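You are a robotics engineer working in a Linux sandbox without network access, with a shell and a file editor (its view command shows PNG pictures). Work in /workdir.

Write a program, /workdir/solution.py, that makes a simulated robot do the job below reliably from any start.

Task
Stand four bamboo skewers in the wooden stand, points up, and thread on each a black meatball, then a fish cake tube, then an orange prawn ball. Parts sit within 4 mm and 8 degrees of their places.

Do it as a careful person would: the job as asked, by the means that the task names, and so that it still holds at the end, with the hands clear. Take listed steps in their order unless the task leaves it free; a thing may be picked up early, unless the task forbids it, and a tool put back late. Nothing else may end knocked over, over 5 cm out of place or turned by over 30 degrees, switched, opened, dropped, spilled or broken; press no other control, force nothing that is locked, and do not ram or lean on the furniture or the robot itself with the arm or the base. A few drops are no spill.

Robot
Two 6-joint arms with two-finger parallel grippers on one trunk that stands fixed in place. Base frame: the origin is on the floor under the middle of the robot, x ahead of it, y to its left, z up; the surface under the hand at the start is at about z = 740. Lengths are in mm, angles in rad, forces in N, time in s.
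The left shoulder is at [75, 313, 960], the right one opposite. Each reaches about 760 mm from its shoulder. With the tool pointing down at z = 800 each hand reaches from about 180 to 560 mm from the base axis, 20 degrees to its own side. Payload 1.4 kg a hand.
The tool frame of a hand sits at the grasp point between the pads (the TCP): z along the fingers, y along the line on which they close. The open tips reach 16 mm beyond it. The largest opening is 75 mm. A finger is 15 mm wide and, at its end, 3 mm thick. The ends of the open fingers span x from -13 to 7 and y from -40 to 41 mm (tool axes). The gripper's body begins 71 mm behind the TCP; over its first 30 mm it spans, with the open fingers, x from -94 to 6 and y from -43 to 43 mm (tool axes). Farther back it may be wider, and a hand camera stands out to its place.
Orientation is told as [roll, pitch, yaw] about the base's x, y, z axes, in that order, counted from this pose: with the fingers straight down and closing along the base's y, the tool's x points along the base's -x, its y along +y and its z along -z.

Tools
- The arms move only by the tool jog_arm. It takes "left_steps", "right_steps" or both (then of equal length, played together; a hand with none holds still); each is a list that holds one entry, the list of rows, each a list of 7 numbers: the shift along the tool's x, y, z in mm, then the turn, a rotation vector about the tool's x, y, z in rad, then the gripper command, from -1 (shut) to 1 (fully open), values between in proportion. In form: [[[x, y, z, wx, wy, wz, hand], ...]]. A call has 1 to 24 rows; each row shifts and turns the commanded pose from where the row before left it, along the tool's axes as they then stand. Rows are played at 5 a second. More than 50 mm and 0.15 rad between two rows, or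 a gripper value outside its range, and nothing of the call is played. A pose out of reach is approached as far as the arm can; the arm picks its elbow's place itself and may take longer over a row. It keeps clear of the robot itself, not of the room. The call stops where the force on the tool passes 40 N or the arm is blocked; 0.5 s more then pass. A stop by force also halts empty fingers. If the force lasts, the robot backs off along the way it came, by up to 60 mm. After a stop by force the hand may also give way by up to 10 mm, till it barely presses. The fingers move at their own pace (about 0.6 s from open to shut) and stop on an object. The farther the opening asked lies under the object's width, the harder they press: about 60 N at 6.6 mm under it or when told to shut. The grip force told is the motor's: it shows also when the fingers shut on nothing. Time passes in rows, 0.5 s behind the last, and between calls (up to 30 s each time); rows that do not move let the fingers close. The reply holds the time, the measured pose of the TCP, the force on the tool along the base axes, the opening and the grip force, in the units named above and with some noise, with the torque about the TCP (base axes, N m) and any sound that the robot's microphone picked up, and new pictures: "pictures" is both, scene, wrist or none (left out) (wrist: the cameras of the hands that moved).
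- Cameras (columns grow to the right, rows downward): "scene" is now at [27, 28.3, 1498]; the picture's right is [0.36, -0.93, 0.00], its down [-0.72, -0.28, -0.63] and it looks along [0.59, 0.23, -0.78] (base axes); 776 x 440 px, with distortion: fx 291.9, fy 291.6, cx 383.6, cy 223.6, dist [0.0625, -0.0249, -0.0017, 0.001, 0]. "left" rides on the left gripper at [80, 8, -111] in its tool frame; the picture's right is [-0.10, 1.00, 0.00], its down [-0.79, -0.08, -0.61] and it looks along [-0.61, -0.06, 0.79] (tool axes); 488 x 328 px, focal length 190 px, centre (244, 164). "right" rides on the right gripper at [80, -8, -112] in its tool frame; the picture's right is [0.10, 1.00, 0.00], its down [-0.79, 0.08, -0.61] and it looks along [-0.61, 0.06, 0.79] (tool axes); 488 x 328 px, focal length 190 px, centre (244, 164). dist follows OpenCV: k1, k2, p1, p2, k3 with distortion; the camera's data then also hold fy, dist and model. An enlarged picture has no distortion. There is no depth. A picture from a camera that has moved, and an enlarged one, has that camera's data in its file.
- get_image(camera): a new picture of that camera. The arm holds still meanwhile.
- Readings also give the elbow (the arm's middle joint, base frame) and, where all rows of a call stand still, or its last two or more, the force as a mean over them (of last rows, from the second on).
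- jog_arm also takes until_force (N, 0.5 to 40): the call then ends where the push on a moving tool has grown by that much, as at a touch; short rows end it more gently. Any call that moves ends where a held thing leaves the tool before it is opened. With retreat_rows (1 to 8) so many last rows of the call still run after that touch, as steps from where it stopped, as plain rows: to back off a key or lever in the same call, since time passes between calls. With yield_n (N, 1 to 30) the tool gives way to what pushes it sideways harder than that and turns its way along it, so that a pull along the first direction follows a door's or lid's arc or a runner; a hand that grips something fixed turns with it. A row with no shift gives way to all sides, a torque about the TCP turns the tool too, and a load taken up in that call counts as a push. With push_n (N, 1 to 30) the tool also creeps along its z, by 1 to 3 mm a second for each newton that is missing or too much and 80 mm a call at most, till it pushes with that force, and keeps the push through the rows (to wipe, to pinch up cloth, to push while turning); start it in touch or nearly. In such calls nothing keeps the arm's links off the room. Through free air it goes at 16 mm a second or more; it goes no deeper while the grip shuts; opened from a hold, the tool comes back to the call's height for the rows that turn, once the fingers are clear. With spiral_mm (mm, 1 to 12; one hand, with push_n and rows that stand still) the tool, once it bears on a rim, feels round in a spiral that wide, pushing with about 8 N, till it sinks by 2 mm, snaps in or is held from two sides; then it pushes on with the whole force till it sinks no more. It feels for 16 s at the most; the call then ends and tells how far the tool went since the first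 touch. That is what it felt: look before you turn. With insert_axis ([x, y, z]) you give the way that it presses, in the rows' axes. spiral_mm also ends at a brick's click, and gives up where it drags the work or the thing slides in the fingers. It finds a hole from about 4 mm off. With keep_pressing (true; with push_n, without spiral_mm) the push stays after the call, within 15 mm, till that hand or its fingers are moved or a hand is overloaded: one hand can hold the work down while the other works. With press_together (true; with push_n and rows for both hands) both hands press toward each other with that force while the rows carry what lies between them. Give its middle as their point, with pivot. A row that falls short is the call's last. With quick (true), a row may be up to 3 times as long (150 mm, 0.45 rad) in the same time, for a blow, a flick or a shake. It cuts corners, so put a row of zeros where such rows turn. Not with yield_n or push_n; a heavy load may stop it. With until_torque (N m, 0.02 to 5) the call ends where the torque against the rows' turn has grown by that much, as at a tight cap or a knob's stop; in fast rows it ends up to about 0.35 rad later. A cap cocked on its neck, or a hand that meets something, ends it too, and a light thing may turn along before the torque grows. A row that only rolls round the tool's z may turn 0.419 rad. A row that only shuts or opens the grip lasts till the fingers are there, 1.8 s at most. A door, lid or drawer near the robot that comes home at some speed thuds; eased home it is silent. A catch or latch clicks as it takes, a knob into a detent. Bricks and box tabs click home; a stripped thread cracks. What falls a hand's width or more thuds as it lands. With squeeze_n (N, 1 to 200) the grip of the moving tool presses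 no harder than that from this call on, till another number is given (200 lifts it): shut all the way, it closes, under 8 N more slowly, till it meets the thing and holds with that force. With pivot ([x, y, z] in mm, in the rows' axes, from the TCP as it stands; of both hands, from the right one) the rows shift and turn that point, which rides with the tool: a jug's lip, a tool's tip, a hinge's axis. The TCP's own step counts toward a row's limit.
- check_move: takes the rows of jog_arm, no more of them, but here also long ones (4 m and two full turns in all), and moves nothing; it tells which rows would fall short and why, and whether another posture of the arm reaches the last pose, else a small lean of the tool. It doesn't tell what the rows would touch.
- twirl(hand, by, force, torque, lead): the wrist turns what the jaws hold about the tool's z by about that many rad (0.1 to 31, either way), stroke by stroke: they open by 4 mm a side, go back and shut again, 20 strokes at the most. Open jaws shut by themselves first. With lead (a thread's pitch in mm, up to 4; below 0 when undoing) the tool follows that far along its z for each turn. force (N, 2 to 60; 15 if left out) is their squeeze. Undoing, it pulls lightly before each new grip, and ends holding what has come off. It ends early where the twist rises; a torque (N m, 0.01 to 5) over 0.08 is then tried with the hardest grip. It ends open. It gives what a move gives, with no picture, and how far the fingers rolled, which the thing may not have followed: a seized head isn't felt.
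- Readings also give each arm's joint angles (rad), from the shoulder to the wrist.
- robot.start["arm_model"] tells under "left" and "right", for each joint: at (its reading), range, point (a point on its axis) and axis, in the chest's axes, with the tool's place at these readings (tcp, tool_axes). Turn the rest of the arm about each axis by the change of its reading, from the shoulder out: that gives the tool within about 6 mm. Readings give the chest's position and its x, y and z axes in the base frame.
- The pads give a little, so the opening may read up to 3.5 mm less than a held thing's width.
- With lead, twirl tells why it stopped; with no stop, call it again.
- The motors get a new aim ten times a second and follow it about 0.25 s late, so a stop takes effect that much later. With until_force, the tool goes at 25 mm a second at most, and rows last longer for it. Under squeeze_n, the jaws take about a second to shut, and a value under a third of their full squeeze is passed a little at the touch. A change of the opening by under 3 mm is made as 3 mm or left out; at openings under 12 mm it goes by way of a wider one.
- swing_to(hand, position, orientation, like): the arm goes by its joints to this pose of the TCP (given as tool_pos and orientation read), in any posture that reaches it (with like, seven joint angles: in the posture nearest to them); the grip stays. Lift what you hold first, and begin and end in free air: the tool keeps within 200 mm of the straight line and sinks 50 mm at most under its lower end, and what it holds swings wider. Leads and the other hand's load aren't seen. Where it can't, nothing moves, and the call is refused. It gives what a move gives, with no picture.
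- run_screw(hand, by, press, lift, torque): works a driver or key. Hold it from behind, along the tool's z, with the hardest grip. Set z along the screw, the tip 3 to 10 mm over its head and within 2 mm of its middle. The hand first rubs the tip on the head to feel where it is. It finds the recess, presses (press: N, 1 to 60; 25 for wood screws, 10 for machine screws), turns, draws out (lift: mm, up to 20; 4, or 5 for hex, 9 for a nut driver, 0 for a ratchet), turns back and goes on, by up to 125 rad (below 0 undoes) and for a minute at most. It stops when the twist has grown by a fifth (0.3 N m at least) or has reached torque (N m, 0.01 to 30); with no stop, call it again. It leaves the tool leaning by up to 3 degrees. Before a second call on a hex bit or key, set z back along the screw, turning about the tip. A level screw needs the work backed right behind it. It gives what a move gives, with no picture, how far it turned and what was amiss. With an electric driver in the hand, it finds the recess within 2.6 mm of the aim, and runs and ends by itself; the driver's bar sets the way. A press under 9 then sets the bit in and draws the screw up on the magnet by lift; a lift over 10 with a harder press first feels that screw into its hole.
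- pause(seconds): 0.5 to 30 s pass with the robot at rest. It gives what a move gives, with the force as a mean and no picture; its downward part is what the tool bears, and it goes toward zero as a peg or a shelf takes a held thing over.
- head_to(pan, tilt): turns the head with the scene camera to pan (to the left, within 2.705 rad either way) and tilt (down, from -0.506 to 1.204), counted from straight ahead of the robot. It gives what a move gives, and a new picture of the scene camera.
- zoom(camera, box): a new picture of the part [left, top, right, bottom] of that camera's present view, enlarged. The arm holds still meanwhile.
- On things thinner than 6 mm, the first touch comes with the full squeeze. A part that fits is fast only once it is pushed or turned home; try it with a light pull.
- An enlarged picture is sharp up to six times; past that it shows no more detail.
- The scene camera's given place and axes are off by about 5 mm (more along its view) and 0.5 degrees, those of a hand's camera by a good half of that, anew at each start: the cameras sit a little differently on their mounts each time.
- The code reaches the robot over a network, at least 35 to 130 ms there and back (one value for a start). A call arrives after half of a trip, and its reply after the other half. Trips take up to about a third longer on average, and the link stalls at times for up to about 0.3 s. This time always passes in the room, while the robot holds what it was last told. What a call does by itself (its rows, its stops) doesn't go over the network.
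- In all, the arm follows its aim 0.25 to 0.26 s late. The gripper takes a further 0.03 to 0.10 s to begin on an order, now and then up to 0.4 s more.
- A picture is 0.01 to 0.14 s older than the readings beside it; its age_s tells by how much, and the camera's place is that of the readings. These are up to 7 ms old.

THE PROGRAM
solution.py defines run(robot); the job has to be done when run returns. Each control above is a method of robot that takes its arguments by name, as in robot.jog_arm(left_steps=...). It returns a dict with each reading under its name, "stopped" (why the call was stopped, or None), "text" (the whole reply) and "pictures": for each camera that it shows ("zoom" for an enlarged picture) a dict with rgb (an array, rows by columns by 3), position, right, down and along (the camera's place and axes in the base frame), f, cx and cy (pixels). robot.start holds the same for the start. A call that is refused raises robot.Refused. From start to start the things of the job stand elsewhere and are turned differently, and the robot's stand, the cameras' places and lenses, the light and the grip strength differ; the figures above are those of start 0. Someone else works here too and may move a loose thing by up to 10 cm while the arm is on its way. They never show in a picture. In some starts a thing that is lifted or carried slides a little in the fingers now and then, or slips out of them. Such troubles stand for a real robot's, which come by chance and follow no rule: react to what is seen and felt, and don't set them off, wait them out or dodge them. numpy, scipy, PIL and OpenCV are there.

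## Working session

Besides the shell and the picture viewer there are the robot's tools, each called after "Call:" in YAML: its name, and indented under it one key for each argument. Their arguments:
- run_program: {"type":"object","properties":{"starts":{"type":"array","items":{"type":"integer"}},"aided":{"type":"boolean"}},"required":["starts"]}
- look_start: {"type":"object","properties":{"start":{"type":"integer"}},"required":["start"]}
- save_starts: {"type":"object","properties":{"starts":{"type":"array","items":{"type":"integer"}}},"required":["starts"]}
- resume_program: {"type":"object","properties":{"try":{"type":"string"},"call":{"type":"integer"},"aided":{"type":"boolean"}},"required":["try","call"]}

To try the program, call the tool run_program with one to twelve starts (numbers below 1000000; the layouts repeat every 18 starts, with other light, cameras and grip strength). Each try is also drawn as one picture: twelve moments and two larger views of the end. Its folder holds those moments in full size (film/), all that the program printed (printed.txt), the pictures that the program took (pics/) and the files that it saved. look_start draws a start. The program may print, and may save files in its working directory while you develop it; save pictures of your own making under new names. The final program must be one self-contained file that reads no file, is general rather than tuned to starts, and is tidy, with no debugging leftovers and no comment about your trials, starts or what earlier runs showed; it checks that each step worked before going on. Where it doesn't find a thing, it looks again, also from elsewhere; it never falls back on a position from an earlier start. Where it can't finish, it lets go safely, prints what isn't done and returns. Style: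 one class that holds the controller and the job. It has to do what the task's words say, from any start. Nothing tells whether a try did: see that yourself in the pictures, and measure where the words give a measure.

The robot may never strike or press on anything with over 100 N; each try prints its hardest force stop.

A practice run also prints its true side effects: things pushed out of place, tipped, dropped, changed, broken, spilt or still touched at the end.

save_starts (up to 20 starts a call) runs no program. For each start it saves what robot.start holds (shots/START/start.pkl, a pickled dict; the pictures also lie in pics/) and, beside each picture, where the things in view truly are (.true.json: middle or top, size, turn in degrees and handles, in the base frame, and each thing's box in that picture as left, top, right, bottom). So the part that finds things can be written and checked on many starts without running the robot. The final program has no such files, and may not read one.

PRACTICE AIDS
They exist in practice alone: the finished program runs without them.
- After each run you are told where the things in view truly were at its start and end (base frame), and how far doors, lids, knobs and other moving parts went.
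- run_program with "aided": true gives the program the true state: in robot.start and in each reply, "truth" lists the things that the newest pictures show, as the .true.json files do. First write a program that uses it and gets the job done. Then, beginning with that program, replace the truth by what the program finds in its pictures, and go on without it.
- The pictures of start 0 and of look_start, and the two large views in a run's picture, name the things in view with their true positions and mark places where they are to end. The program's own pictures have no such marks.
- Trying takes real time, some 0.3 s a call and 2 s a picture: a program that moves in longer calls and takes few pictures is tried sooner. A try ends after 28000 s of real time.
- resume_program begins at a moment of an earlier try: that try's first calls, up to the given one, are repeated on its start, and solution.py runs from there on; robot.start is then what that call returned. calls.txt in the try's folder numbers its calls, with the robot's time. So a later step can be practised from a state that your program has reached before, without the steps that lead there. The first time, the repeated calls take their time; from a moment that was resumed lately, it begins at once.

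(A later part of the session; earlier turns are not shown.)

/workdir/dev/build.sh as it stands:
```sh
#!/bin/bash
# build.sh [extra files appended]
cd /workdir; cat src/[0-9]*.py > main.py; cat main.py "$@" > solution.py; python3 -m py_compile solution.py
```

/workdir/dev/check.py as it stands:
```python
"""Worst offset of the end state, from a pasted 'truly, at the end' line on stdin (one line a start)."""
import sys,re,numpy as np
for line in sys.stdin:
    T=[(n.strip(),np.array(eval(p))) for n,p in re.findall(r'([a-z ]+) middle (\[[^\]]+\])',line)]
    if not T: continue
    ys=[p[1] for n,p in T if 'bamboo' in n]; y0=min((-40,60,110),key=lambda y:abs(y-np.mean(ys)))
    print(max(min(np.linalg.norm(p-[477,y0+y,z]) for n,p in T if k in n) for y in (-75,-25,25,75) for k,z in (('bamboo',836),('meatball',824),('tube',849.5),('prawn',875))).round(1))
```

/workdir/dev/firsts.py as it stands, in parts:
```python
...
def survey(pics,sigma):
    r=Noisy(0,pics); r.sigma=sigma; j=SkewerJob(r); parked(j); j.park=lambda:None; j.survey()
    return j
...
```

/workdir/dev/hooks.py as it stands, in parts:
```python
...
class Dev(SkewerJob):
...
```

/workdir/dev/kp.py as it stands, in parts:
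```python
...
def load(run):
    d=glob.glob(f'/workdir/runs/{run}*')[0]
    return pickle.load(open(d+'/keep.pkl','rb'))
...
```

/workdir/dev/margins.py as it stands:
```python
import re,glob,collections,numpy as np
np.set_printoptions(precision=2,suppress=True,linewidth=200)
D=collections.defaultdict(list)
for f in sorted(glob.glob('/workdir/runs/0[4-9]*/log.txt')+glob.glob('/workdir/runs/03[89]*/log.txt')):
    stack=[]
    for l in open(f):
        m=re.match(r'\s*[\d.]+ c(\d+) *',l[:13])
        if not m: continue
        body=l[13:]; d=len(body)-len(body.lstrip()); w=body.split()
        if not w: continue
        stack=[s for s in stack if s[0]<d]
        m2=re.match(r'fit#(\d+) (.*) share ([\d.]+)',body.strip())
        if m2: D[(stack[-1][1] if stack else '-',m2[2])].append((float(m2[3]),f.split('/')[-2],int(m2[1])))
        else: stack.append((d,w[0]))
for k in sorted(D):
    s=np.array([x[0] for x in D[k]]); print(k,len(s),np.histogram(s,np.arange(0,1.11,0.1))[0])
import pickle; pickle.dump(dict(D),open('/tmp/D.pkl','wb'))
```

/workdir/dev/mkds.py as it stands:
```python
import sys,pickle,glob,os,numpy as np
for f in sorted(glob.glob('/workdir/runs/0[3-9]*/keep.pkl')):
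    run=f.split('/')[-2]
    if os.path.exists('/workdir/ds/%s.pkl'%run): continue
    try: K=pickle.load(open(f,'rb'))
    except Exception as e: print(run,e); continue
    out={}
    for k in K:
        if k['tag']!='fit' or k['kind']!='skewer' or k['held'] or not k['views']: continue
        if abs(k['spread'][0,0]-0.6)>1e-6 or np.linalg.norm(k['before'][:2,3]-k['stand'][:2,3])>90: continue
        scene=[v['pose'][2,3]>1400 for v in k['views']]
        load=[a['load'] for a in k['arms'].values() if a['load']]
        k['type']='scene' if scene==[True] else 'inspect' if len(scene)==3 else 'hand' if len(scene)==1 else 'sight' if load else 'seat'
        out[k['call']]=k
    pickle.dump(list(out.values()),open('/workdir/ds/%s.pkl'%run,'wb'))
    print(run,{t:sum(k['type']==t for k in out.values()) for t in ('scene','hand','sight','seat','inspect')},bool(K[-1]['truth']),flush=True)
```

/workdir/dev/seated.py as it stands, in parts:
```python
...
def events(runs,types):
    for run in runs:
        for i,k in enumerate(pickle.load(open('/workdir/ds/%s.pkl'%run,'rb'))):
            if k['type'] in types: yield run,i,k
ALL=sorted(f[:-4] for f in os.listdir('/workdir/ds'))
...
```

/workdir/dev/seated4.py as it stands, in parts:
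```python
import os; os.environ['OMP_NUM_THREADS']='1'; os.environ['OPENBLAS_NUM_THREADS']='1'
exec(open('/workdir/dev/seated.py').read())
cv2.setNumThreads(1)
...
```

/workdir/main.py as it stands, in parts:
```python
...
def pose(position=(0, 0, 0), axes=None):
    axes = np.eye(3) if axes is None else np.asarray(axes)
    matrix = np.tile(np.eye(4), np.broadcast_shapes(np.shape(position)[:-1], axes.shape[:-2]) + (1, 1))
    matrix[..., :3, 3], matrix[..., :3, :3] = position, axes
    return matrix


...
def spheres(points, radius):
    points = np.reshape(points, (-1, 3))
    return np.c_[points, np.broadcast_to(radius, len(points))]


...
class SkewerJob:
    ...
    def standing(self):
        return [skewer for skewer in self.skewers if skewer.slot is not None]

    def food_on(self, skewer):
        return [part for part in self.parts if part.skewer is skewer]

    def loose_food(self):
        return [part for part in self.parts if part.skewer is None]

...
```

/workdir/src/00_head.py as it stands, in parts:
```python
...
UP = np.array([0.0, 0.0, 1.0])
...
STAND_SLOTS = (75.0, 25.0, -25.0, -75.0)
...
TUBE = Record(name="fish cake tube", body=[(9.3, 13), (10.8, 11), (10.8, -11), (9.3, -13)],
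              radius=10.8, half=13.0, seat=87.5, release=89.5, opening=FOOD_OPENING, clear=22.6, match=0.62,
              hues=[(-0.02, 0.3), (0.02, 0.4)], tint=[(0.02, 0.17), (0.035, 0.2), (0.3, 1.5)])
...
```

```bash
cat /tmp/bash_jobs.1000/867093198654/stdout
```

```text
real	11m27.216s
040_start82 1.5 lvl 133 | s0 4 444 st0 tilt1  | s3 4 444 st0 tilt1  | s6 4 444 st0 tilt1 
040_start83 1.3 lvl 143 | s0 4 444 st0 tilt1  | s3 4 444 st0 tilt1  | s6 4 444 st0 tilt1 
040_start84 1.4 lvl 139 | s0 4 444 st0 tilt2  | s3 4 444 st0 tilt2  | s6 4 444 st0 tilt2 
040_start85 1.5 lvl 176 | s0 4 444 | s3 4 444 | s6 4 444
040_start86 1.7 lvl 138 | s0 4 444 st0 tilt1  | s3 4 444 st0 tilt1  | s6 4 444 st0 tilt1 
040_start87 1.6 lvl 148 | s0 4 444 st0 tilt1  | s3 4 444 st0 tilt1  | s6 4 444 st0 tilt1 
041_start88 1.6 lvl 172 | s0 4 444 st0 tilt2  | s3 4 444 st0 tilt2  | s6 4 444 st0 tilt2 
041_start89 2.0 lvl 174 | s0 4 444 st0 tilt2  | s3 4 444 st0 tilt2  | s6 4 444 st0 tilt2 
041_start90 2.4 lvl 157 | s0 4 444 | s3 4 444 | s6 4 444
041_start91 1.0 lvl 133 | s0 4 444 | s3 4 444 | s6 4 444
041_start92 2.5 lvl 149 | s0 4 444 | s3 4 444 | s6 4 444
041_start93 1.7 lvl 144 | s0 4 444 | s3 4 444 | s6 4 444
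042_start94 1.9 lvl 206 | s0 4 444 | s3 4 444 | s6 4 444
042_start95 1.0 lvl 160 | s0 4 444 st0 tilt1  | s3 4 444 st0 tilt1  | s6 4 444 st0 tilt1 
042_start96 1.1 lvl 131 | s0 4 444 | s3 4 444 | s6 4 444
042_start97 1.8 lvl 154 | s0 4 444 | s3 4 444 | s6 4 444
042_start98 2.0 lvl 144 | s0 4 444 | s3 4 444 | s6 4 444
042_start99 1.9 lvl 189 | s0 4 444 st0 tilt1  | s3 4 444 st0 tilt1  | s6 4 444 st0 tilt1 
048_start100 1.6 lvl 148 | s0 4 444 st0 tilt1  | s3 4 444 st0 tilt1  | s6 4 444 st0 tilt1 
048_start101 1.1 lvl 145 | s0 4 444 st0 tilt1  | s3 4 444 st0 tilt1  | s6 4 444 st0 tilt1 
048_start102 1.8 lvl 154 | s0 4 444 st0 tilt2  | s3 4 444 st0 tilt2  | s6 4 444 st0 tilt2 
048_start103 2.6 lvl 147 | s0 4 444 | s3 4 444 | s6 4 444
048_start104 0.9 lvl 161 | s0 4 444 st0 tilt1  | s3 4 444 st0 tilt1  | s6 4 444 st0 tilt1 
048_start94 1.9 lvl 206 | s0 4 444 | s3 4 444 | s6 4 444
051_start100 1.6 lvl 147 | s0 4 444 st0 tilt1  | s3 4 444 st0 tilt1  | s6 4 444 st0 tilt1 
051_start105 1.1 lvl 148 | s0 4 444 st0 tilt1  | s3 4 444 st0 tilt1  | s6 4 444 st0 tilt1 
051_start106 2.4 lvl 155 | s0 4 444 st0 tilt2  | s3 4 444 st0 tilt2  | s6 4 444 st0 tilt2 
051_start107 1.1 lvl 158 | s0 4 444 st0 tilt2  | s3 4 444 st0 tilt2  | s6 4 444 st0 tilt2 
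051_start108 1.5 lvl 135 | s0 4 444 | s3 4 444 | s6 4 444
051_start109 1.1 lvl 141 | s0 4 444 | s3 4 444 | s6 4 444
052_start110 1.3 lvl 157 | s0 4 444 | s3 4 444 | s6 4 444
052_start111 1.8 lvl 126 | s0 4 444 | s3 4 444 | s6 4 444
052_start112 1.4 lvl 142 | s0 4 444 | s3 4 444 | s6 4 444
052_start113 0.9 lvl 133 | s0 4 444 st0 tilt1  | s3 4 444 st0 tilt1  | s6 4 444 st0 tilt1 
052_start114 1.3 lvl 140 | s0 4 444 | s3 4 444 | s6 4 444
052_start115 1.4 lvl 163 | s0 4 444 | s3 4 444 | s6 4 444
053_start116 2.4 lvl 129 | s0 4 444 | s3 4 444 | s6 4 444
053_start117 2.6 lvl 168 | s0 4 444 st0 tilt1  | s3 4 444 st0 tilt1  | s6 4 444 st0 tilt1 
053_start118 1.4 lvl 153 | s0 4 444 st0 tilt1  | s3 4 444 st0 tilt1  | s6 4 444 st0 tilt1 
053_start119 1.8 lvl 132 | s0 4 444 st0 tilt1  | s3 4 444 st0 tilt1  | s6 4 444 st0 tilt1 
053_start120 1.9 lvl 151 | s0 4 444 st0 tilt2  | s3 4 444 st0 tilt2  | s6 4 444 st0 tilt2 
053_start121 2.6 lvl 122 | s0 4 444 | s3 4 444 | s6 4 444
054_start121 2.6 lvl 122 | s0 4 444 | s3 4 444 | s6 4 444
```

```bash
cd /workdir && cat > dev/resurvey.py <<'E'

_step = Dev.do_next_step
def _state(s):
    return (sorted((k.slot, [p.kind.name[:4] for p in sorted(s.food_on(k), key=lambda p: p.kind.seat)]) for k in s.standing()),
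            len(s.skewers), sorted(p.kind.name[:4] for p in s.loose_food()))
def do_next_step(s):
    held = any(a.load is not None for a in s.arms)
    more = _step(s)
    counts = [len(s.food_on(k)) for k in s.standing()]
    if more and held and not getattr(s, 'planted', False):
        before = _state(s); s.survey(); after = _state(s); s.surveys = getattr(s, 'surveys', 0) + 1
        if before != after: print('MISMATCH', s.robot.calls, before, after)
        if sorted(counts) == [1, 2, 2, 2]:
            k = next(k for k in s.standing() if len(s.food_on(k)) == 1); p = next(p for p in s.loose_food() if p.kind is TUBE)
            s.clutter = np.vstack([s.clutter, spheres(p.pose[:3, 3], 14)])
            p.skewer, p.pose, s.planted = k, k.pose @ pose(TUBE.seat * UP), True
            print('planted a false tube on slot', k.slot, 'after', s.surveys, 'forced surveys')
    elif more and held and s.surveyed and getattr(s, 'caught', False):
        before = _state(s); s.survey(); after = _state(s)
        if before != after: print('MISMATCH', s.robot.calls, before, after)
    return more
Dev.do_next_step = do_next_step
_rec = Dev.recover
def recover(s):
    s.caught = getattr(s, 'planted', False); _rec(s)
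Dev.recover = recover
E
dev/build.sh dev/hooks.py dev/resurvey.py
```

```text
(no output)
```

Call:
run_program:
  starts: [121,116,117,92]
  aided: true

```text
start 121: the program ran to its end; ended at 1117 s after 900 calls; force stops 0; side effects: none; picture: runs/055_start121/film.png
truly, at the start (base frame, mm): bamboo skewer middle [662.0, -70.0, 834.0], turned -90.0 degrees; pierced meatball middle [365.0, 252.0, 752.0], turned 169.0 degrees; fish cake tube middle [619.0, 228.0, 763.0], turned 95.0 degrees; pierced prawn ball middle [349.0, 52.0, 752.0], turned -75.0 degrees; bamboo skewer middle [662.0, -110.0, 834.0], turned -90.0 degrees; pierced meatball middle [395.0, 349.0, 762.0], turned -64.0 degrees; pierced prawn ball middle [526.0, -119.0, 762.0], turned 117.0 degrees; bamboo skewer middle [662.0, -150.0, 834.0], turned -90.0 degrees; pierced meatball middle [408.0, 401.0, 762.0], turned 125.0 degrees; fish cake tube middle [689.0, 194.0, 763.0], turned 172.0 degrees; pierced prawn ball middle [487.0, -48.0, 762.0], turned 14.0 degrees; bamboo skewer middle [662.0, -190.0, 834.0], turned -90.0 degrees; pierced meatball middle [374.0, 149.0, 752.0], turned -14.0 degrees; pierced prawn ball middle [375.0, -15.0, 752.0], turned 179.0 degrees; skewer stand middle [477.0, 110.0, 769.0], turned -90.0 degrees; white work board middle [552.0, 110.0, 763.0], turned -90.0 degrees
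truly, at the end (base frame, mm): bamboo skewer middle [477.0, 35.0, 836.0], turned -92.0 degrees; pierced meatball middle [477.0, 135.0, 824.0], turned -179.0 degrees; fish cake tube middle [476.0, 134.0, 849.0], turned 106.0 degrees; pierced prawn ball middle [477.0, 184.0, 875.0], turned -55.0 degrees; bamboo skewer middle [478.0, 84.0, 836.0], turned -91.0 degrees; pierced meatball middle [476.0, 185.0, 824.0], turned -88.0 degrees; fish cake tube middle [479.0, 185.0, 849.0], turned -168.0 degrees; pierced prawn ball middle [477.0, 85.0, 875.0], turned 114.0 degrees; bamboo skewer middle [477.0, 135.0, 836.0], turned -90.0 degrees; pierced meatball middle [477.0, 85.0, 824.0], turned 104.0 degrees; fish cake tube middle [477.0, 36.0, 849.0], turned -176.0 degrees; pierced prawn ball middle [476.0, 134.0, 875.0], turned 32.0 degrees; bamboo skewer middle [477.0, 185.0, 836.0], turned -88.0 degrees; pierced meatball middle [477.0, 35.0, 824.0], turned 4.0 degrees; fish cake tube middle [478.0, 85.0, 849.0], turned -129.0 degrees; pierced prawn ball middle [477.0, 34.0, 875.0], turned -138.0 degrees
planted a false tube on slot 3 after 11 forced surveys
Looking again, as the prawn ball is no longer where it was seen.
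All four skewers stand in the stand, each with a meatball, a tube and a prawn ball.
WORST 2.1 mm 3 deg clock 1117 calls 899 pics 473 cpu 123

start 116: the program ran to its end; ended at 1181 s after 969 calls; force stops 0; side effects: none; picture: runs/055_start116/film.png
truly, at the start (base frame, mm): bamboo skewer middle [662.0, -120.0, 834.0], turned -90.0 degrees; pierced meatball middle [347.0, 117.0, 752.0], turned -167.0 degrees; fish cake tube middle [624.0, 14.0, 763.0], turned 52.0 degrees; pierced prawn ball middle [430.0, -91.0, 762.0], turned -138.0 degrees; bamboo skewer middle [662.0, -160.0, 834.0], turned -90.0 degrees; pierced meatball middle [434.0, 220.0, 762.0], turned -23.0 degrees; fish cake tube middle [556.0, 335.0, 763.0], turned -136.0 degrees; pierced prawn ball middle [488.0, -124.0, 762.0], turned 109.0 degrees; bamboo skewer middle [662.0, -200.0, 834.0], turned -90.0 degrees; pierced meatball middle [495.0, 311.0, 762.0], turned -164.0 degrees; fish cake tube middle [699.0, 206.0, 763.0], turned 104.0 degrees; pierced prawn ball middle [349.0, -160.0, 752.0], turned 164.0 degrees; bamboo skewer middle [662.0, -240.0, 834.0], turned -90.0 degrees; pierced meatball middle [393.0, 315.0, 762.0], turned -114.0 degrees; fish cake tube middle [700.0, 380.0, 763.0], turned 95.0 degrees; pierced prawn ball middle [534.0, -186.0, 762.0], turned -40.0 degrees
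truly, at the end (base frame, mm): bamboo skewer middle [477.0, -15.0, 836.0], turned -93.0 degrees; pierced meatball middle [477.0, 136.0, 824.0], turned -158.0 degrees; fish cake tube middle [477.0, 35.0, 849.0], turned 116.0 degrees; pierced prawn ball middle [478.0, 135.0, 875.0], turned -77.0 degrees; bamboo skewer middle [477.0, 35.0, 836.0], turned -91.0 degrees; pierced meatball middle [477.0, 85.0, 824.0], turned -14.0 degrees; fish cake tube middle [477.0, 135.0, 849.0], turned -163.0 degrees; pierced prawn ball middle [477.0, 35.0, 875.0], turned 101.0 degrees; bamboo skewer middle [477.0, 85.0, 836.0], turned -91.0 degrees; pierced meatball middle [478.0, 35.0, 824.0], turned -163.0 degrees; fish cake tube middle [476.0, -16.0, 849.0], turned 111.0 degrees; pierced prawn ball middle [477.0, -15.0, 875.0], turned -123.0 degrees; bamboo skewer middle [477.0, 135.0, 836.0], turned -89.0 degrees; pierced meatball middle [477.0, -14.0, 824.0], turned -107.0 degrees; fish cake tube middle [475.0, 85.0, 849.0], turned 85.0 degrees; pierced prawn ball middle [477.0, 85.0, 875.0], turned -36.0 degrees
planted a false tube on slot 3 after 11 forced surveys
Looking again, as the skewer doesn't look ready for a prawn ball.
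All four skewers stand in the stand, each with a meatball, a tube and a prawn ball.
WORST 2.1 mm 3 deg clock 1181 calls 968 pics 512 cpu 128

start 117: the program ran to its end; ended at 1216 s after 954 calls; force stops 0; side effects: none; picture: runs/055_start117/film.png
truly, at the start (base frame, mm): bamboo skewer middle [662.0, -220.0, 834.0], turned -90.0 degrees; pierced meatball middle [446.0, 169.0, 762.0], turned -175.0 degrees; fish cake tube middle [695.0, 84.0, 763.0], turned 162.0 degrees; pierced prawn ball middle [338.0, -110.0, 752.0], turned -49.0 degrees; bamboo skewer middle [662.0, -260.0, 834.0], turned -90.0 degrees; pierced meatball middle [398.0, 220.0, 762.0], turned 179.0 degrees; fish cake tube middle [552.0, 221.0, 763.0], turned -53.0 degrees; pierced prawn ball middle [490.0, -219.0, 762.0], turned -117.0 degrees; bamboo skewer middle [662.0, -300.0, 834.0], turned -90.0 degrees; pierced meatball middle [497.0, 278.0, 762.0], turned -171.0 degrees; fish cake tube middle [693.0, -48.0, 763.0], turned -83.0 degrees; pierced prawn ball middle [348.0, -158.0, 752.0], turned 19.0 degrees; bamboo skewer middle [662.0, -340.0, 834.0], turned -90.0 degrees; pierced meatball middle [344.0, 265.0, 752.0], turned 89.0 degrees; fish cake tube middle [647.0, 272.0, 763.0], turned 78.0 degrees; pierced prawn ball middle [343.0, -286.0, 753.0], turned -163.0 degrees
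truly, at the end (base frame, mm): bamboo skewer middle [477.0, -115.0, 836.0], turned -94.0 degrees; pierced meatball middle [477.0, -16.0, 824.0], turned -159.0 degrees; fish cake tube middle [478.0, -65.0, 849.0], turned 175.0 degrees; pierced prawn ball middle [477.0, -64.0, 875.0], turned -64.0 degrees; bamboo skewer middle [477.0, -65.0, 836.0], turned -92.0 degrees; pierced meatball middle [477.0, 35.0, 824.0], turned 160.0 degrees; fish cake tube middle [476.0, 35.0, 849.0], turned -74.0 degrees; pierced prawn ball middle [478.0, -15.0, 875.0], turned -118.0 degrees; bamboo skewer middle [477.0, -15.0, 836.0], turned -89.0 degrees; pierced meatball middle [476.0, -65.0, 824.0], turned -174.0 degrees; fish cake tube middle [477.0, -115.0, 849.0], turned -82.0 degrees; pierced prawn ball middle [477.0, -115.0, 875.0], turned -7.0 degrees; bamboo skewer middle [476.0, 35.0, 836.0], turned -90.0 degrees; pierced meatball middle [477.0, -115.0, 824.0], turned 37.0 degrees; fish cake tube middle [477.0, -16.0, 849.0], turned 75.0 degrees; pierced prawn ball middle [476.0, 35.0, 875.0], turned -160.0 degrees
planted a false tube on slot 3 after 12 forced surveys
Looking again, as the skewer doesn't look ready for a prawn ball.
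All four skewers stand in the stand, each with a meatball, a tube and a prawn ball.
WORST 1.1 mm 0 deg clock 1216 calls 953 pics 506 cpu 144

start 92: the program ran to its end; ended at 1125 s after 900 calls; force stops 0; side effects: none; picture: runs/055_start92/film.png
truly, at the start (base frame, mm): bamboo skewer middle [662.0, -120.0, 834.0], turned -90.0 degrees; pierced meatball middle [445.0, 352.0, 762.0], turned 175.0 degrees; fish cake tube middle [691.0, 28.0, 763.0], turned 139.0 degrees; pierced prawn ball middle [357.0, 30.0, 752.0], turned 140.0 degrees; bamboo skewer middle [662.0, -160.0, 834.0], turned -90.0 degrees; pierced meatball middle [513.0, 363.0, 762.0], turned -65.0 degrees; pierced prawn ball middle [352.0, -32.0, 752.0], turned 121.0 degrees; bamboo skewer middle [662.0, -200.0, 834.0], turned -90.0 degrees; pierced meatball middle [353.0, 280.0, 752.0], turned -171.0 degrees; fish cake tube middle [688.0, 138.0, 763.0], turned -49.0 degrees; pierced prawn ball middle [472.0, -169.0, 762.0], turned -26.0 degrees; bamboo skewer middle [662.0, -240.0, 834.0], turned -90.0 degrees; pierced meatball middle [373.0, 154.0, 752.0], turned -106.0 degrees; fish cake tube middle [676.0, 314.0, 763.0], turned -105.0 degrees; pierced prawn ball middle [395.0, -219.0, 762.0], turned 7.0 degrees; skewer stand middle [477.0, 60.0, 769.0], turned -90.0 degrees
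truly, at the end (base frame, mm): bamboo skewer middle [477.0, -15.0, 836.0], turned -90.0 degrees; pierced meatball middle [477.0, 85.0, 824.0], turned 164.0 degrees; fish cake tube middle [476.0, -15.0, 849.0], turned 161.0 degrees; pierced prawn ball middle [477.0, 135.0, 875.0], turned 161.0 degrees; bamboo skewer middle [477.0, 35.0, 836.0], turned -91.0 degrees; pierced meatball middle [478.0, 135.0, 824.0], turned -93.0 degrees; fish cake tube middle [476.0, 135.0, 849.0], turned -107.0 degrees; pierced prawn ball middle [477.0, -15.0, 875.0], turned -169.0 degrees; bamboo skewer middle [477.0, 85.0, 836.0], turned -90.0 degrees; pierced meatball middle [476.0, 35.0, 824.0], turned -140.0 degrees; fish cake tube middle [478.0, 33.0, 849.0], turned -32.0 degrees; pierced prawn ball middle [477.0, 85.0, 875.0], turned -24.0 degrees; bamboo skewer middle [478.0, 135.0, 836.0], turned -90.0 degrees; pierced meatball middle [477.0, -15.0, 824.0], turned -95.0 degrees; fish cake tube middle [477.0, 86.0, 849.0], turned -111.0 degrees; pierced prawn ball middle [477.0, 35.0, 875.0], turned 9.0 degrees
planted a false tube on slot 3 after 11 forced surveys
Looking again, as the skewer doesn't look ready for a prawn ball.
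All four skewers stand in the stand, each with a meatball, a tube and a prawn ball.
WORST 2.3 mm 2 deg clock 1124 calls 899 pics 478 cpu 125
```

```bash
cd /workdir && python3 dev/margins.py | grep "thread'\|survey"; dev/build.sh && md5sum solution.py && wc -l solution.py && awk 'length>120' solution.py | wc -l && grep -n "open(\|pickle\|truth\|import " solution.py; python3 dev/check.py 2>&1 | tail -5; df -h /workdir | tail -1
```

```text
('survey', 'fish cake tube') 208 [  0   0   7  62  12   0   0   1  24 102   0]
('survey', 'meatball') 224 [  0   0   0   0   0   0   0   0  14 199  11]
('survey', 'prawn ball') 63 [ 0  0  0  0  0  0  0  0  0 49 14]
('survey', 'skewer') 729 [  0   0   0   1   0   0   0   2  12 669  45]
('thread', 'fish cake tube') 35 [5 7 6 1 0 0 0 0 1 8 7]
('thread', 'meatball') 51 [14  2  0  0  0  0 12 12 11  0  0]
('thread', 'prawn ball') 19 [19  0  0  0  0  0  0  0  0  0  0]
2cbced04681f3ef1372b6eb27d05ba23  solution.py
2000 solution.py
0
7:from contextlib import suppress
8:from functools import partial
9:from itertools import product
10:from types import SimpleNamespace as Record
12:import cv2
13:import numpy as np
14:from scipy.linalg import block_diag
15:from scipy.ndimage import map_coordinates, maximum_filter1d
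16:from scipy.spatial.distance import cdist
17:from scipy.spatial.transform import Rotation
/dev/vda        252G   23G   59G  28% /
```

Call:
run_program:
  starts: [122,123,124,125,126,127]

```text
start 122: the program ran to its end; ended at 966 s after 806 calls; force stops 0; side effects: none; picture: runs/056_start122/film.png
truly, at the start (base frame, mm): bamboo skewer middle [662.0, -220.0, 834.0], turned -90.0 degrees; pierced meatball middle [459.0, 302.0, 762.0], turned 23.0 degrees; fish cake tube middle [633.0, 127.0, 763.0], turned 175.0 degrees; pierced prawn ball middle [400.0, -75.0, 762.0], turned -85.0 degrees; bamboo skewer middle [662.0, -260.0, 834.0], turned -90.0 degrees; pierced meatball middle [349.0, 5.0, 752.0], turned -31.0 degrees; fish cake tube middle [563.0, 211.0, 763.0], turned -141.0 degrees; pierced prawn ball middle [379.0, -159.0, 753.0], turned -101.0 degrees; bamboo skewer middle [662.0, -300.0, 834.0], turned -90.0 degrees; pierced meatball middle [379.0, 74.0, 752.0], turned 126.0 degrees; fish cake tube middle [567.0, -98.0, 763.0], turned 132.0 degrees; pierced prawn ball middle [335.0, -244.0, 753.0], turned 139.0 degrees; bamboo skewer middle [662.0, -340.0, 834.0], turned -90.0 degrees; pierced meatball middle [352.0, 166.0, 752.0], turned -77.0 degrees; fish cake tube middle [699.0, 230.0, 763.0], turned 31.0 degrees; pierced prawn ball middle [351.0, -91.0, 752.0], turned 12.0 degrees
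truly, at the end (base frame, mm): bamboo skewer middle [477.0, -115.0, 836.0], turned -95.0 degrees; pierced meatball middle [477.0, 35.0, 824.0], turned -10.0 degrees; fish cake tube middle [477.0, -65.0, 849.0], turned -164.0 degrees; pierced prawn ball middle [478.0, -115.0, 875.0], turned -84.0 degrees; bamboo skewer middle [477.0, -65.0, 836.0], turned -90.0 degrees; pierced meatball middle [478.0, -65.0, 824.0], turned 22.0 degrees; fish cake tube middle [477.0, 34.0, 849.0], turned -165.0 degrees; pierced prawn ball middle [478.0, -15.0, 875.0], turned -93.0 degrees; bamboo skewer middle [477.0, -15.0, 836.0], turned -91.0 degrees; pierced meatball middle [477.0, -116.0, 824.0], turned 22.0 degrees; fish cake tube middle [476.0, -15.0, 849.0], turned -170.0 degrees; pierced prawn ball middle [478.0, -65.0, 875.0], turned 93.0 degrees; bamboo skewer middle [477.0, 35.0, 836.0], turned -90.0 degrees; pierced meatball middle [478.0, -15.0, 824.0], turned -40.0 degrees; fish cake tube middle [478.0, -116.0, 849.0], turned 39.0 degrees; pierced prawn ball middle [477.0, 35.0, 875.0], turned 38.0 degrees
All four skewers stand in the stand, each with a meatball, a tube and a prawn ball.

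start 123: the program ran to its end; ended at 847 s after 715 calls; force stops 0; side effects: none; picture: runs/056_start123/film.png
truly, at the start (base frame, mm): bamboo skewer middle [662.0, -220.0, 834.0], turned -90.0 degrees; pierced meatball middle [505.0, 170.0, 762.0], turned -100.0 degrees; fish cake tube middle [601.0, 47.0, 763.0], turned -24.0 degrees; pierced prawn ball middle [338.0, -60.0, 752.0], turned -43.0 degrees; bamboo skewer middle [662.0, -260.0, 834.0], turned -90.0 degrees; pierced meatball middle [340.0, 292.0, 753.0], turned -147.0 degrees; fish cake tube middle [566.0, 304.0, 763.0], turned -21.0 degrees; pierced prawn ball middle [425.0, -222.0, 762.0], turned -91.0 degrees; bamboo skewer middle [662.0, -300.0, 834.0], turned -90.0 degrees; pierced meatball middle [373.0, -1.0, 752.0], turned -32.0 degrees; fish cake tube middle [626.0, 91.0, 763.0], turned -107.0 degrees; pierced prawn ball middle [480.0, -204.0, 762.0], turned 162.0 degrees; bamboo skewer middle [662.0, -340.0, 834.0], turned -90.0 degrees; pierced meatball middle [520.0, 124.0, 762.0], turned 140.0 degrees; fish cake tube middle [618.0, 182.0, 763.0], turned -174.0 degrees; pierced prawn ball middle [533.0, -322.0, 762.0], turned 58.0 degrees
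truly, at the end (base frame, mm): bamboo skewer middle [477.0, -115.0, 836.0], turned -95.0 degrees; pierced meatball middle [477.0, -15.0, 824.0], turned -84.0 degrees; fish cake tube middle [477.0, -64.0, 849.0], turned -6.0 degrees; pierced prawn ball middle [477.0, -116.0, 875.0], turned -61.0 degrees; bamboo skewer middle [477.0, -65.0, 836.0], turned -91.0 degrees; pierced meatball middle [477.0, -65.0, 824.0], turned -54.0 degrees; fish cake tube middle [477.0, 35.0, 849.0], turned -55.0 degrees; pierced prawn ball middle [478.0, -15.0, 875.0], turned -92.0 degrees; bamboo skewer middle [477.0, -15.0, 836.0], turned -92.0 degrees; pierced meatball middle [477.0, -115.0, 824.0], turned -5.0 degrees; fish cake tube middle [477.0, -114.0, 849.0], turned -94.0 degrees; pierced prawn ball middle [477.0, -66.0, 875.0], turned 173.0 degrees; bamboo skewer middle [477.0, 35.0, 836.0], turned -90.0 degrees; pierced meatball middle [477.0, 35.0, 824.0], turned 127.0 degrees; fish cake tube middle [476.0, -15.0, 849.0], turned -164.0 degrees; pierced prawn ball middle [477.0, 35.0, 875.0], turned 76.0 degrees
Looking again, as the prawn ball is no longer where it was seen.
All four skewers stand in the stand, each with a meatball, a tube and a prawn ball.

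start 124: the program ran to its end; ended at 915 s after 767 calls; force stops 0; side effects: none; picture: runs/056_start124/film.png
truly, at the start (base frame, mm): bamboo skewer middle [662.0, -220.0, 834.0], turned -90.0 degrees; pierced meatball middle [337.0, 19.0, 753.0], turned -147.0 degrees; fish cake tube middle [555.0, -177.0, 763.0], turned -66.0 degrees; pierced prawn ball middle [440.0, -324.0, 762.0], turned 122.0 degrees; bamboo skewer middle [662.0, -260.0, 834.0], turned -90.0 degrees; pierced meatball middle [341.0, 63.0, 752.0], turned 85.0 degrees; fish cake tube middle [555.0, 297.0, 763.0], turned 42.0 degrees; pierced prawn ball middle [373.0, -233.0, 752.0], turned -170.0 degrees; bamboo skewer middle [662.0, -300.0, 834.0], turned -90.0 degrees; pierced meatball middle [356.0, 141.0, 752.0], turned -178.0 degrees; fish cake tube middle [613.0, -50.0, 763.0], turned -3.0 degrees; pierced prawn ball middle [329.0, -340.0, 753.0], turned 125.0 degrees; bamboo skewer middle [662.0, -340.0, 834.0], turned -90.0 degrees; pierced meatball middle [413.0, 246.0, 762.0], turned 77.0 degrees; fish cake tube middle [695.0, 222.0, 763.0], turned 136.0 degrees; pierced prawn ball middle [343.0, -130.0, 752.0], turned 10.0 degrees
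truly, at the end (base frame, mm): bamboo skewer middle [477.0, -115.0, 836.0], turned -94.0 degrees; pierced meatball middle [477.0, -65.0, 824.0], turned 31.0 degrees; fish cake tube middle [479.0, -15.0, 849.0], turned -114.0 degrees; pierced prawn ball middle [477.0, -65.0, 875.0], turned 143.0 degrees; bamboo skewer middle [477.0, -65.0, 836.0], turned -90.0 degrees; pierced meatball middle [478.0, -115.0, 824.0], turned 57.0 degrees; fish cake tube middle [479.0, 36.0, 849.0], turned 8.0 degrees; pierced prawn ball middle [478.0, -114.0, 875.0], turned -146.0 degrees; bamboo skewer middle [477.0, -15.0, 836.0], turned -90.0 degrees; pierced meatball middle [477.0, -16.0, 824.0], turned -149.0 degrees; fish cake tube middle [477.0, -65.0, 849.0], turned -44.0 degrees; pierced prawn ball middle [477.0, 35.0, 875.0], turned -108.0 degrees; bamboo skewer middle [478.0, 35.0, 836.0], turned -90.0 degrees; pierced meatball middle [478.0, 34.0, 824.0], turned 41.0 degrees; fish cake tube middle [476.0, -116.0, 849.0], turned 135.0 degrees; pierced prawn ball middle [476.0, -15.0, 875.0], turned -10.0 degrees
All four skewers stand in the stand, each with a meatball, a tube and a prawn ball.

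start 125: the program ran to its end; ended at 927 s after 795 calls; force stops 0; side effects: none; picture: runs/056_start125/film.png
truly, at the start (base frame, mm): bamboo skewer middle [662.0, -120.0, 834.0], turned -90.0 degrees; pierced meatball middle [355.0, 296.0, 752.0], turned 162.0 degrees; fish cake tube middle [641.0, -7.0, 763.0], turned 0.0 degrees; pierced prawn ball middle [366.0, -96.0, 753.0], turned -73.0 degrees; bamboo skewer middle [662.0, -160.0, 834.0], turned -90.0 degrees; pierced meatball middle [350.0, 112.0, 752.0], turned -123.0 degrees; fish cake tube middle [550.0, 286.0, 763.0], turned -4.0 degrees; pierced prawn ball middle [349.0, -225.0, 752.0], turned -97.0 degrees; bamboo skewer middle [662.0, -200.0, 834.0], turned -90.0 degrees; pierced meatball middle [490.0, 334.0, 762.0], turned 104.0 degrees; fish cake tube middle [582.0, 174.0, 763.0], turned -170.0 degrees; pierced prawn ball middle [343.0, -112.0, 752.0], turned 176.0 degrees; bamboo skewer middle [662.0, -240.0, 834.0], turned -90.0 degrees; pierced meatball middle [402.0, 244.0, 762.0], turned -4.0 degrees; fish cake tube middle [689.0, 372.0, 763.0], turned 170.0 degrees; pierced prawn ball middle [328.0, -51.0, 753.0], turned 89.0 degrees
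truly, at the end (base frame, mm): bamboo skewer middle [477.0, -15.0, 836.0], turned -91.0 degrees; pierced meatball middle [477.0, -15.0, 824.0], turned -161.0 degrees; fish cake tube middle [479.0, -14.0, 849.0], turned 49.0 degrees; pierced prawn ball middle [478.0, 135.0, 875.0], turned 14.0 degrees; bamboo skewer middle [477.0, 35.0, 836.0], turned -90.0 degrees; pierced meatball middle [477.0, 35.0, 824.0], turned -87.0 degrees; fish cake tube middle [477.0, 135.0, 849.0], turned -22.0 degrees; pierced prawn ball middle [478.0, -14.0, 875.0], turned -109.0 degrees; bamboo skewer middle [477.0, 84.0, 836.0], turned -90.0 degrees; pierced meatball middle [477.0, 135.0, 824.0], turned 79.0 degrees; fish cake tube middle [478.0, 84.0, 849.0], turned -154.0 degrees; pierced prawn ball middle [477.0, 36.0, 875.0], turned 157.0 degrees; bamboo skewer middle [477.0, 135.0, 836.0], turned -89.0 degrees; pierced meatball middle [477.0, 85.0, 824.0], turned -9.0 degrees; fish cake tube middle [476.0, 35.0, 849.0], turned 167.0 degrees; pierced prawn ball middle [476.0, 85.0, 875.0], turned 67.0 degrees
Looking again, as the prawn ball is no longer where it was seen.
All four skewers stand in the stand, each with a meatball, a tube and a prawn ball.

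start 126: the program ran to its end; ended at 847 s after 706 calls; force stops 0; side effects: none; picture: runs/056_start126/film.png
truly, at the start (base frame, mm): bamboo skewer middle [662.0, -70.0, 834.0], turned -90.0 degrees; pierced meatball middle [543.0, 436.0, 762.0], turned -56.0 degrees; fish cake tube middle [655.0, 237.0, 763.0], turned -42.0 degrees; pierced prawn ball middle [369.0, -72.0, 752.0], turned -72.0 degrees; bamboo skewer middle [662.0, -110.0, 834.0], turned -90.0 degrees; pierced meatball middle [445.0, 402.0, 762.0], turned -11.0 degrees; fish cake tube middle [554.0, 374.0, 763.0], turned -69.0 degrees; pierced prawn ball middle [363.0, -125.0, 752.0], turned 166.0 degrees; bamboo skewer middle [662.0, -150.0, 834.0], turned -90.0 degrees; pierced meatball middle [308.0, 303.0, 752.0], turned -160.0 degrees; fish cake tube middle [628.0, 182.0, 763.0], turned 49.0 degrees; pierced prawn ball middle [375.0, 99.0, 752.0], turned -7.0 degrees; bamboo skewer middle [662.0, -190.0, 834.0], turned -90.0 degrees; pierced meatball middle [513.0, 306.0, 762.0], turned -142.0 degrees; fish cake tube middle [612.0, 448.0, 763.0], turned 129.0 degrees; pierced prawn ball middle [379.0, -19.0, 752.0], turned -126.0 degrees
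truly, at the end (base frame, mm): bamboo skewer middle [477.0, 35.0, 836.0], turned -93.0 degrees; pierced meatball middle [476.0, 134.0, 824.0], turned -56.0 degrees; fish cake tube middle [476.0, 34.0, 849.0], turned -20.0 degrees; pierced prawn ball middle [476.0, 85.0, 875.0], turned -54.0 degrees; bamboo skewer middle [477.0, 84.0, 836.0], turned -91.0 degrees; pierced meatball middle [477.0, 185.0, 824.0], turned -42.0 degrees; fish cake tube middle [475.0, 185.0, 849.0], turned -89.0 degrees; pierced prawn ball middle [476.0, 134.0, 875.0], turned 158.0 degrees; bamboo skewer middle [477.0, 135.0, 836.0], turned -90.0 degrees; pierced meatball middle [477.0, 35.0, 824.0], turned -100.0 degrees; fish cake tube middle [475.0, 85.0, 849.0], turned 70.0 degrees; pierced prawn ball middle [477.0, 36.0, 875.0], turned -19.0 degrees; bamboo skewer middle [477.0, 185.0, 836.0], turned -89.0 degrees; pierced meatball middle [477.0, 85.0, 824.0], turned -146.0 degrees; fish cake tube middle [476.0, 134.0, 849.0], turned 110.0 degrees; pierced prawn ball middle [476.0, 185.0, 875.0], turned -23.0 degrees
Looking again, as the meatball is no longer where it was seen.
All four skewers stand in the stand, each with a meatball, a tube and a prawn ball.

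start 127: the program ran to its end; ended at 882 s after 740 calls; force stops 0; side effects: none; picture: runs/056_start127/film.png
truly, at the start (base frame, mm): bamboo skewer middle [662.0, -120.0, 834.0], turned -90.0 degrees; pierced meatball middle [348.0, 182.0, 752.0], turned -48.0 degrees; fish cake tube middle [654.0, 257.0, 763.0], turned -133.0 degrees; pierced prawn ball middle [365.0, 30.0, 752.0], turned 15.0 degrees; bamboo skewer middle [662.0, -160.0, 834.0], turned -90.0 degrees; pierced prawn ball middle [460.0, -120.0, 762.0], turned 24.0 degrees; bamboo skewer middle [662.0, -200.0, 834.0], turned -90.0 degrees; pierced meatball middle [426.0, 220.0, 762.0], turned -73.0 degrees; fish cake tube middle [569.0, 2.0, 763.0], turned -171.0 degrees; pierced prawn ball middle [393.0, -113.0, 762.0], turned -76.0 degrees; bamboo skewer middle [662.0, -240.0, 834.0], turned -90.0 degrees; pierced meatball middle [449.0, 400.0, 762.0], turned 172.0 degrees; fish cake tube middle [592.0, 384.0, 763.0], turned -6.0 degrees; pierced prawn ball middle [354.0, -202.0, 752.0], turned 120.0 degrees; skewer stand middle [477.0, 60.0, 769.0], turned -90.0 degrees; white work board middle [552.0, 60.0, 763.0], turned -90.0 degrees
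truly, at the end (base frame, mm): bamboo skewer middle [477.0, -15.0, 836.0], turned -93.0 degrees; pierced meatball middle [477.0, 134.0, 824.0], turned -48.0 degrees; fish cake tube middle [476.0, 35.0, 849.0], turned -113.0 degrees; pierced prawn ball middle [476.0, 135.0, 875.0], turned 15.0 degrees; bamboo skewer middle [477.0, 35.0, 836.0], turned -90.0 degrees; pierced meatball middle [477.0, 35.0, 824.0], turned -106.0 degrees; fish cake tube middle [477.0, 134.0, 849.0], turned 159.0 degrees; pierced prawn ball middle [478.0, 84.0, 875.0], turned 18.0 degrees; bamboo skewer middle [477.0, 84.0, 836.0], turned -90.0 degrees; pierced meatball middle [477.0, 85.0, 824.0], turned -64.0 degrees; fish cake tube middle [478.0, -15.0, 849.0], turned -84.0 degrees; pierced prawn ball middle [477.0, -15.0, 875.0], turned -72.0 degrees; bamboo skewer middle [477.0, 135.0, 836.0], turned -89.0 degrees; pierced meatball middle [478.0, -15.0, 824.0], turned 169.0 degrees; fish cake tube middle [478.0, 85.0, 849.0], turned -18.0 degrees; pierced prawn ball middle [478.0, 34.0, 875.0], turned 117.0 degrees
All four skewers stand in the stand, each with a meatball, a tube and a prawn ball.
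```

```bash
cd /workdir && python3 dev/mkds.py >/dev/null; cat > dev/yaws.py <<'E'
exec(open('/workdir/dev/seated.py').read())
rows=[]
for run in ALL:
    K=pickle.load(open('/workdir/ds/%s.pkl'%run,'rb'))
    if not K or K[-1]['type']!='inspect': continue
    k=K[-1]; y0=min((-40,60,110),key=lambda y:abs(y-k['stand'][1,3]))
    def yaws(k):
        out=[]
        for y in STAND_SLOTS:
            c=[t for t in k['truth'] if 'bamboo' in t['name'] and 'centre' in t and np.linalg.norm(np.subtract(t['centre'],[477,y0+y,836]))<6]
            out.append((c[0]['yaw']%180-90) if c else np.nan)
        return out
    first=[e for e in K if e['type']=='seat'][3]
    rows.append([y0]+yaws(first)+yaws(k))
R=np.array(rows)
for y0 in (-40,60,110):
    r=R[R[:,0]==y0][:,1:]; print(y0,len(r),'after standing mean',np.nanmean(r[:,:4],0),'sd',np.nanstd(r[:,:4],0),'| end mean',np.nanmean(r[:,4:],0),'sd',np.nanstd(r[:,4:],0),'min',np.nanmin(r[:,4:],0),'max',np.nanmax(r[:,4:],0))
E
python3 dev/yaws.py; grep -n "insert_skewer" -A45 runs/055_start117/log.txt | grep -v "drive\|look#" | head -50 | cut -c1-190
```

```text
-40 16 after standing mean [-0.53 -1.4  -1.33 -4.07] sd [0.62 0.71 1.4  0.68] | end mean [-0.38 -0.56 -0.81 -2.62] sd [0.6  1.   0.95 2.12] min [-2. -2. -2. -4.] max [0. 2. 0. 4.]
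60 42 after standing mean [ 0.97 -0.74 -1.32 -2.84] sd [0.67 1.04 0.73 1.18] | end mean [ 0.64 -0.36 -0.62 -1.74] sd [0.68 1.   0.87 1.43] min [ 0. -6. -4. -5.] max [2. 1. 1. 1.]
110 10 after standing mean [ 1.7  0.1 -0.8 -3.4] sd [0.46 0.3  0.6  0.92] | end mean [ 1.3  0.  -0.2 -1.9] sd [0.78 0.   0.4  1.22] min [ 0.  0. -1. -4.] max [3. 0. 0. 0.]
173: 153.4 c115  insert_skewer right P[476.1  39.1 762. ] z[0. 0. 1.]
174- 153.4 c115   travel right P[471.6  35.3 905.9] z[ 0.55  0.46 -0.7 ]
176- 158.5 c116   watch left
177- 158.5 c116   glide right P[471.6  35.3 896.9] z[ 0.55  0.46 -0.7 ] 7
180- 160.8 c120   fit#38 skewer share 0.95 moved [-1.3  -0.87  0.05] [ 0.31 -0.33 -0.13] est-true [0.6 0.1 0.2] tilt 0.1/0.0
181- 160.8 c120   enter right [63.94  0.17 68.83] [476.12  39.06 787.5 ] 6 0.70
182- 160.8 c120    settle right [63.94  0.17 68.83] [478.43  41.01 798.5 ] [1.40,1.40,3] [-110.2   -93.25 -525.27]
185- 163.7 c122     = True
186- 163.7 c122    settle right [63.94  0.17 68.83] [477.38  40.12 793.5 ] [0.70,0.70,2] [-110.2   -93.25 -525.27]
188- 164.9 c123     = True
192- 168.7 c126    = True
194- 169.5 c129   fit#40 skewer share 0.95 moved [-0.11 -0.07 -0.13] [-0.07  0.06  0.2 ] est-true [-0.2  0.5 -0.1] tilt 1.5/1.0
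195- 169.5 c129   glide right P[473.5  36.6 867. ] z[ 0.54  0.46 -0.7 ] 4
197- 171.6 c130   glide right P[473.5  36.6 858. ] z[ 0.54  0.46 -0.7 ] 4
199- 173.2 c131   settle right [1.72 0.18 6.79] [476.12  39.06 851.5 ] [1.00,1.00,2.00]
200- 173.2 c131    = True
201- 173.2 c131   let_go right
202- 174.3 c132    opening right 16.0 () -> 15.4 0.0 
203- 174.3 c132   glide right P[442.9  10.9 856. ] z[ 0.54  0.46 -0.7 ] 8
206- 177.3 c136   fit#42 skewer share 0.98 moved [-0.32 -0.39 -0.05] [-0.02  0.1   0.02] est-true [ 0.8 -0.4 -0. ] tilt 0.1/0.0
207- 177.3 c136  survey
208- 177.3 c136   travel right P[ 250. -470. 1000.] z[ 0.  0. -1.]
210- 182.7 c137   travel left P[ 250.  470. 1000.] z[ 0.  0. -1.]
212- 187.2 c138   find_fixtures
213- 187.2 c143   fit#43 skewer share 0.98 moved [-0.1  -0.13 -0.23] [ 0.18 -0.39 -0.09] est-true [ 0.3 -0.4 -0.2] tilt 0.4/0.0
214- 187.2 c144   fit#44 skewer share 0.98 moved [-0.07 -0.13  0.  ] [ 0.01  0.14 -0.04] est-true [-0.2  0.3 -0. ] tilt 0.1/0.0
215- 187.2 c144   fit#45 skewer share 0.98 moved [-0.17 -0.06 -0.18] [0.06 0.23 0.03] est-true [-0.1  0.3 -0.2] tilt 0.2/0.0
216- 187.2 c144   fit#46 skewer share 0.98 moved [-0.15 -0.14 -0.09] [ 0.04  0.26 -0.02] est-true [-0.1  0.2 -0.1] tilt 0.3/0.0
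217- 187.2 c145   found prawn ball[ 337.5 -106.6  752.5] [0. 0. 1.] est-true [-0.1 -0.2  0.5] tilt 0.0/0.0
218- 187.2 c145   found prawn ball[349.1  23.8 752.5] [0. 0. 1.] est-true [-0.   0.3  0.5] tilt 0.0/0.0
--
254: 217.6 c164  insert_skewer right P[476.2 -10.9 762. ] z[0. 0. 1.]
255- 217.6 c164   travel right P[472.4 -13.6 903.1] z[ 0.53  0.37 -0.76]
257- 221.9 c165   watch left
258- 221.9 c165   glide right P[472.4 -13.6 894.1] z[ 0.53  0.37 -0.76] 7
261- 224.2 c169   fit#53 skewer share 0.95 moved [-0.29  0.    1.11] [ 0.1  -0.21  1.94] est-true [0.7 0.7 0.2] tilt 0.2/0.0
262- 224.2 c169   enter right [55.18  0.17 71.25] [476.24 -10.94 787.5 ] 6 0.70
263- 224.2 c169    settle right [55.18  0.17 71.25] [478.85  -9.06 798.5 ] [1.40,1.40,3] [-117.53  -84.56 -495.49]
266- 226.9 c171     = False
267- 226.9 c171    settle right [55.18  0.17 71.25] [477.66  -9.91 793.5 ] [0.70,0.70,2] [-117.53  -84.56 -495.49]
271- 230.2 c174     = True
275- 233.9 c177    = True
277- 234.8 c180   fit#55 skewer share 0.94 moved [ 0.6   0.4  -0.15] [ 0.08 -0.27 -0.26] est-true [ 1.   0.5 -0.2] tilt 0.7/1.0
278- 234.8 c180   glide right P[472.8 -13.6 863.2] z[ 0.54  0.35 -0.77] 4
280- 236.8 c181   glide right P[472.8 -13.6 854.2] z[ 0.54  0.35 -0.77] 4
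282- 238.3 c182   settle right [-1.93  0.32  4.49] [476.24 -10.94 851.5 ] [1.00,1.00,2.00]
283- 238.3 c182    = True
284- 238.3 c182   let_go right
285- 239.5 c183    opening right 16.0 () -> 15.4 0.2 
286- 239.5 c183   glide right P[439.3 -35.5 852.2] z[ 0.54  0.35 -0.77] 8
```

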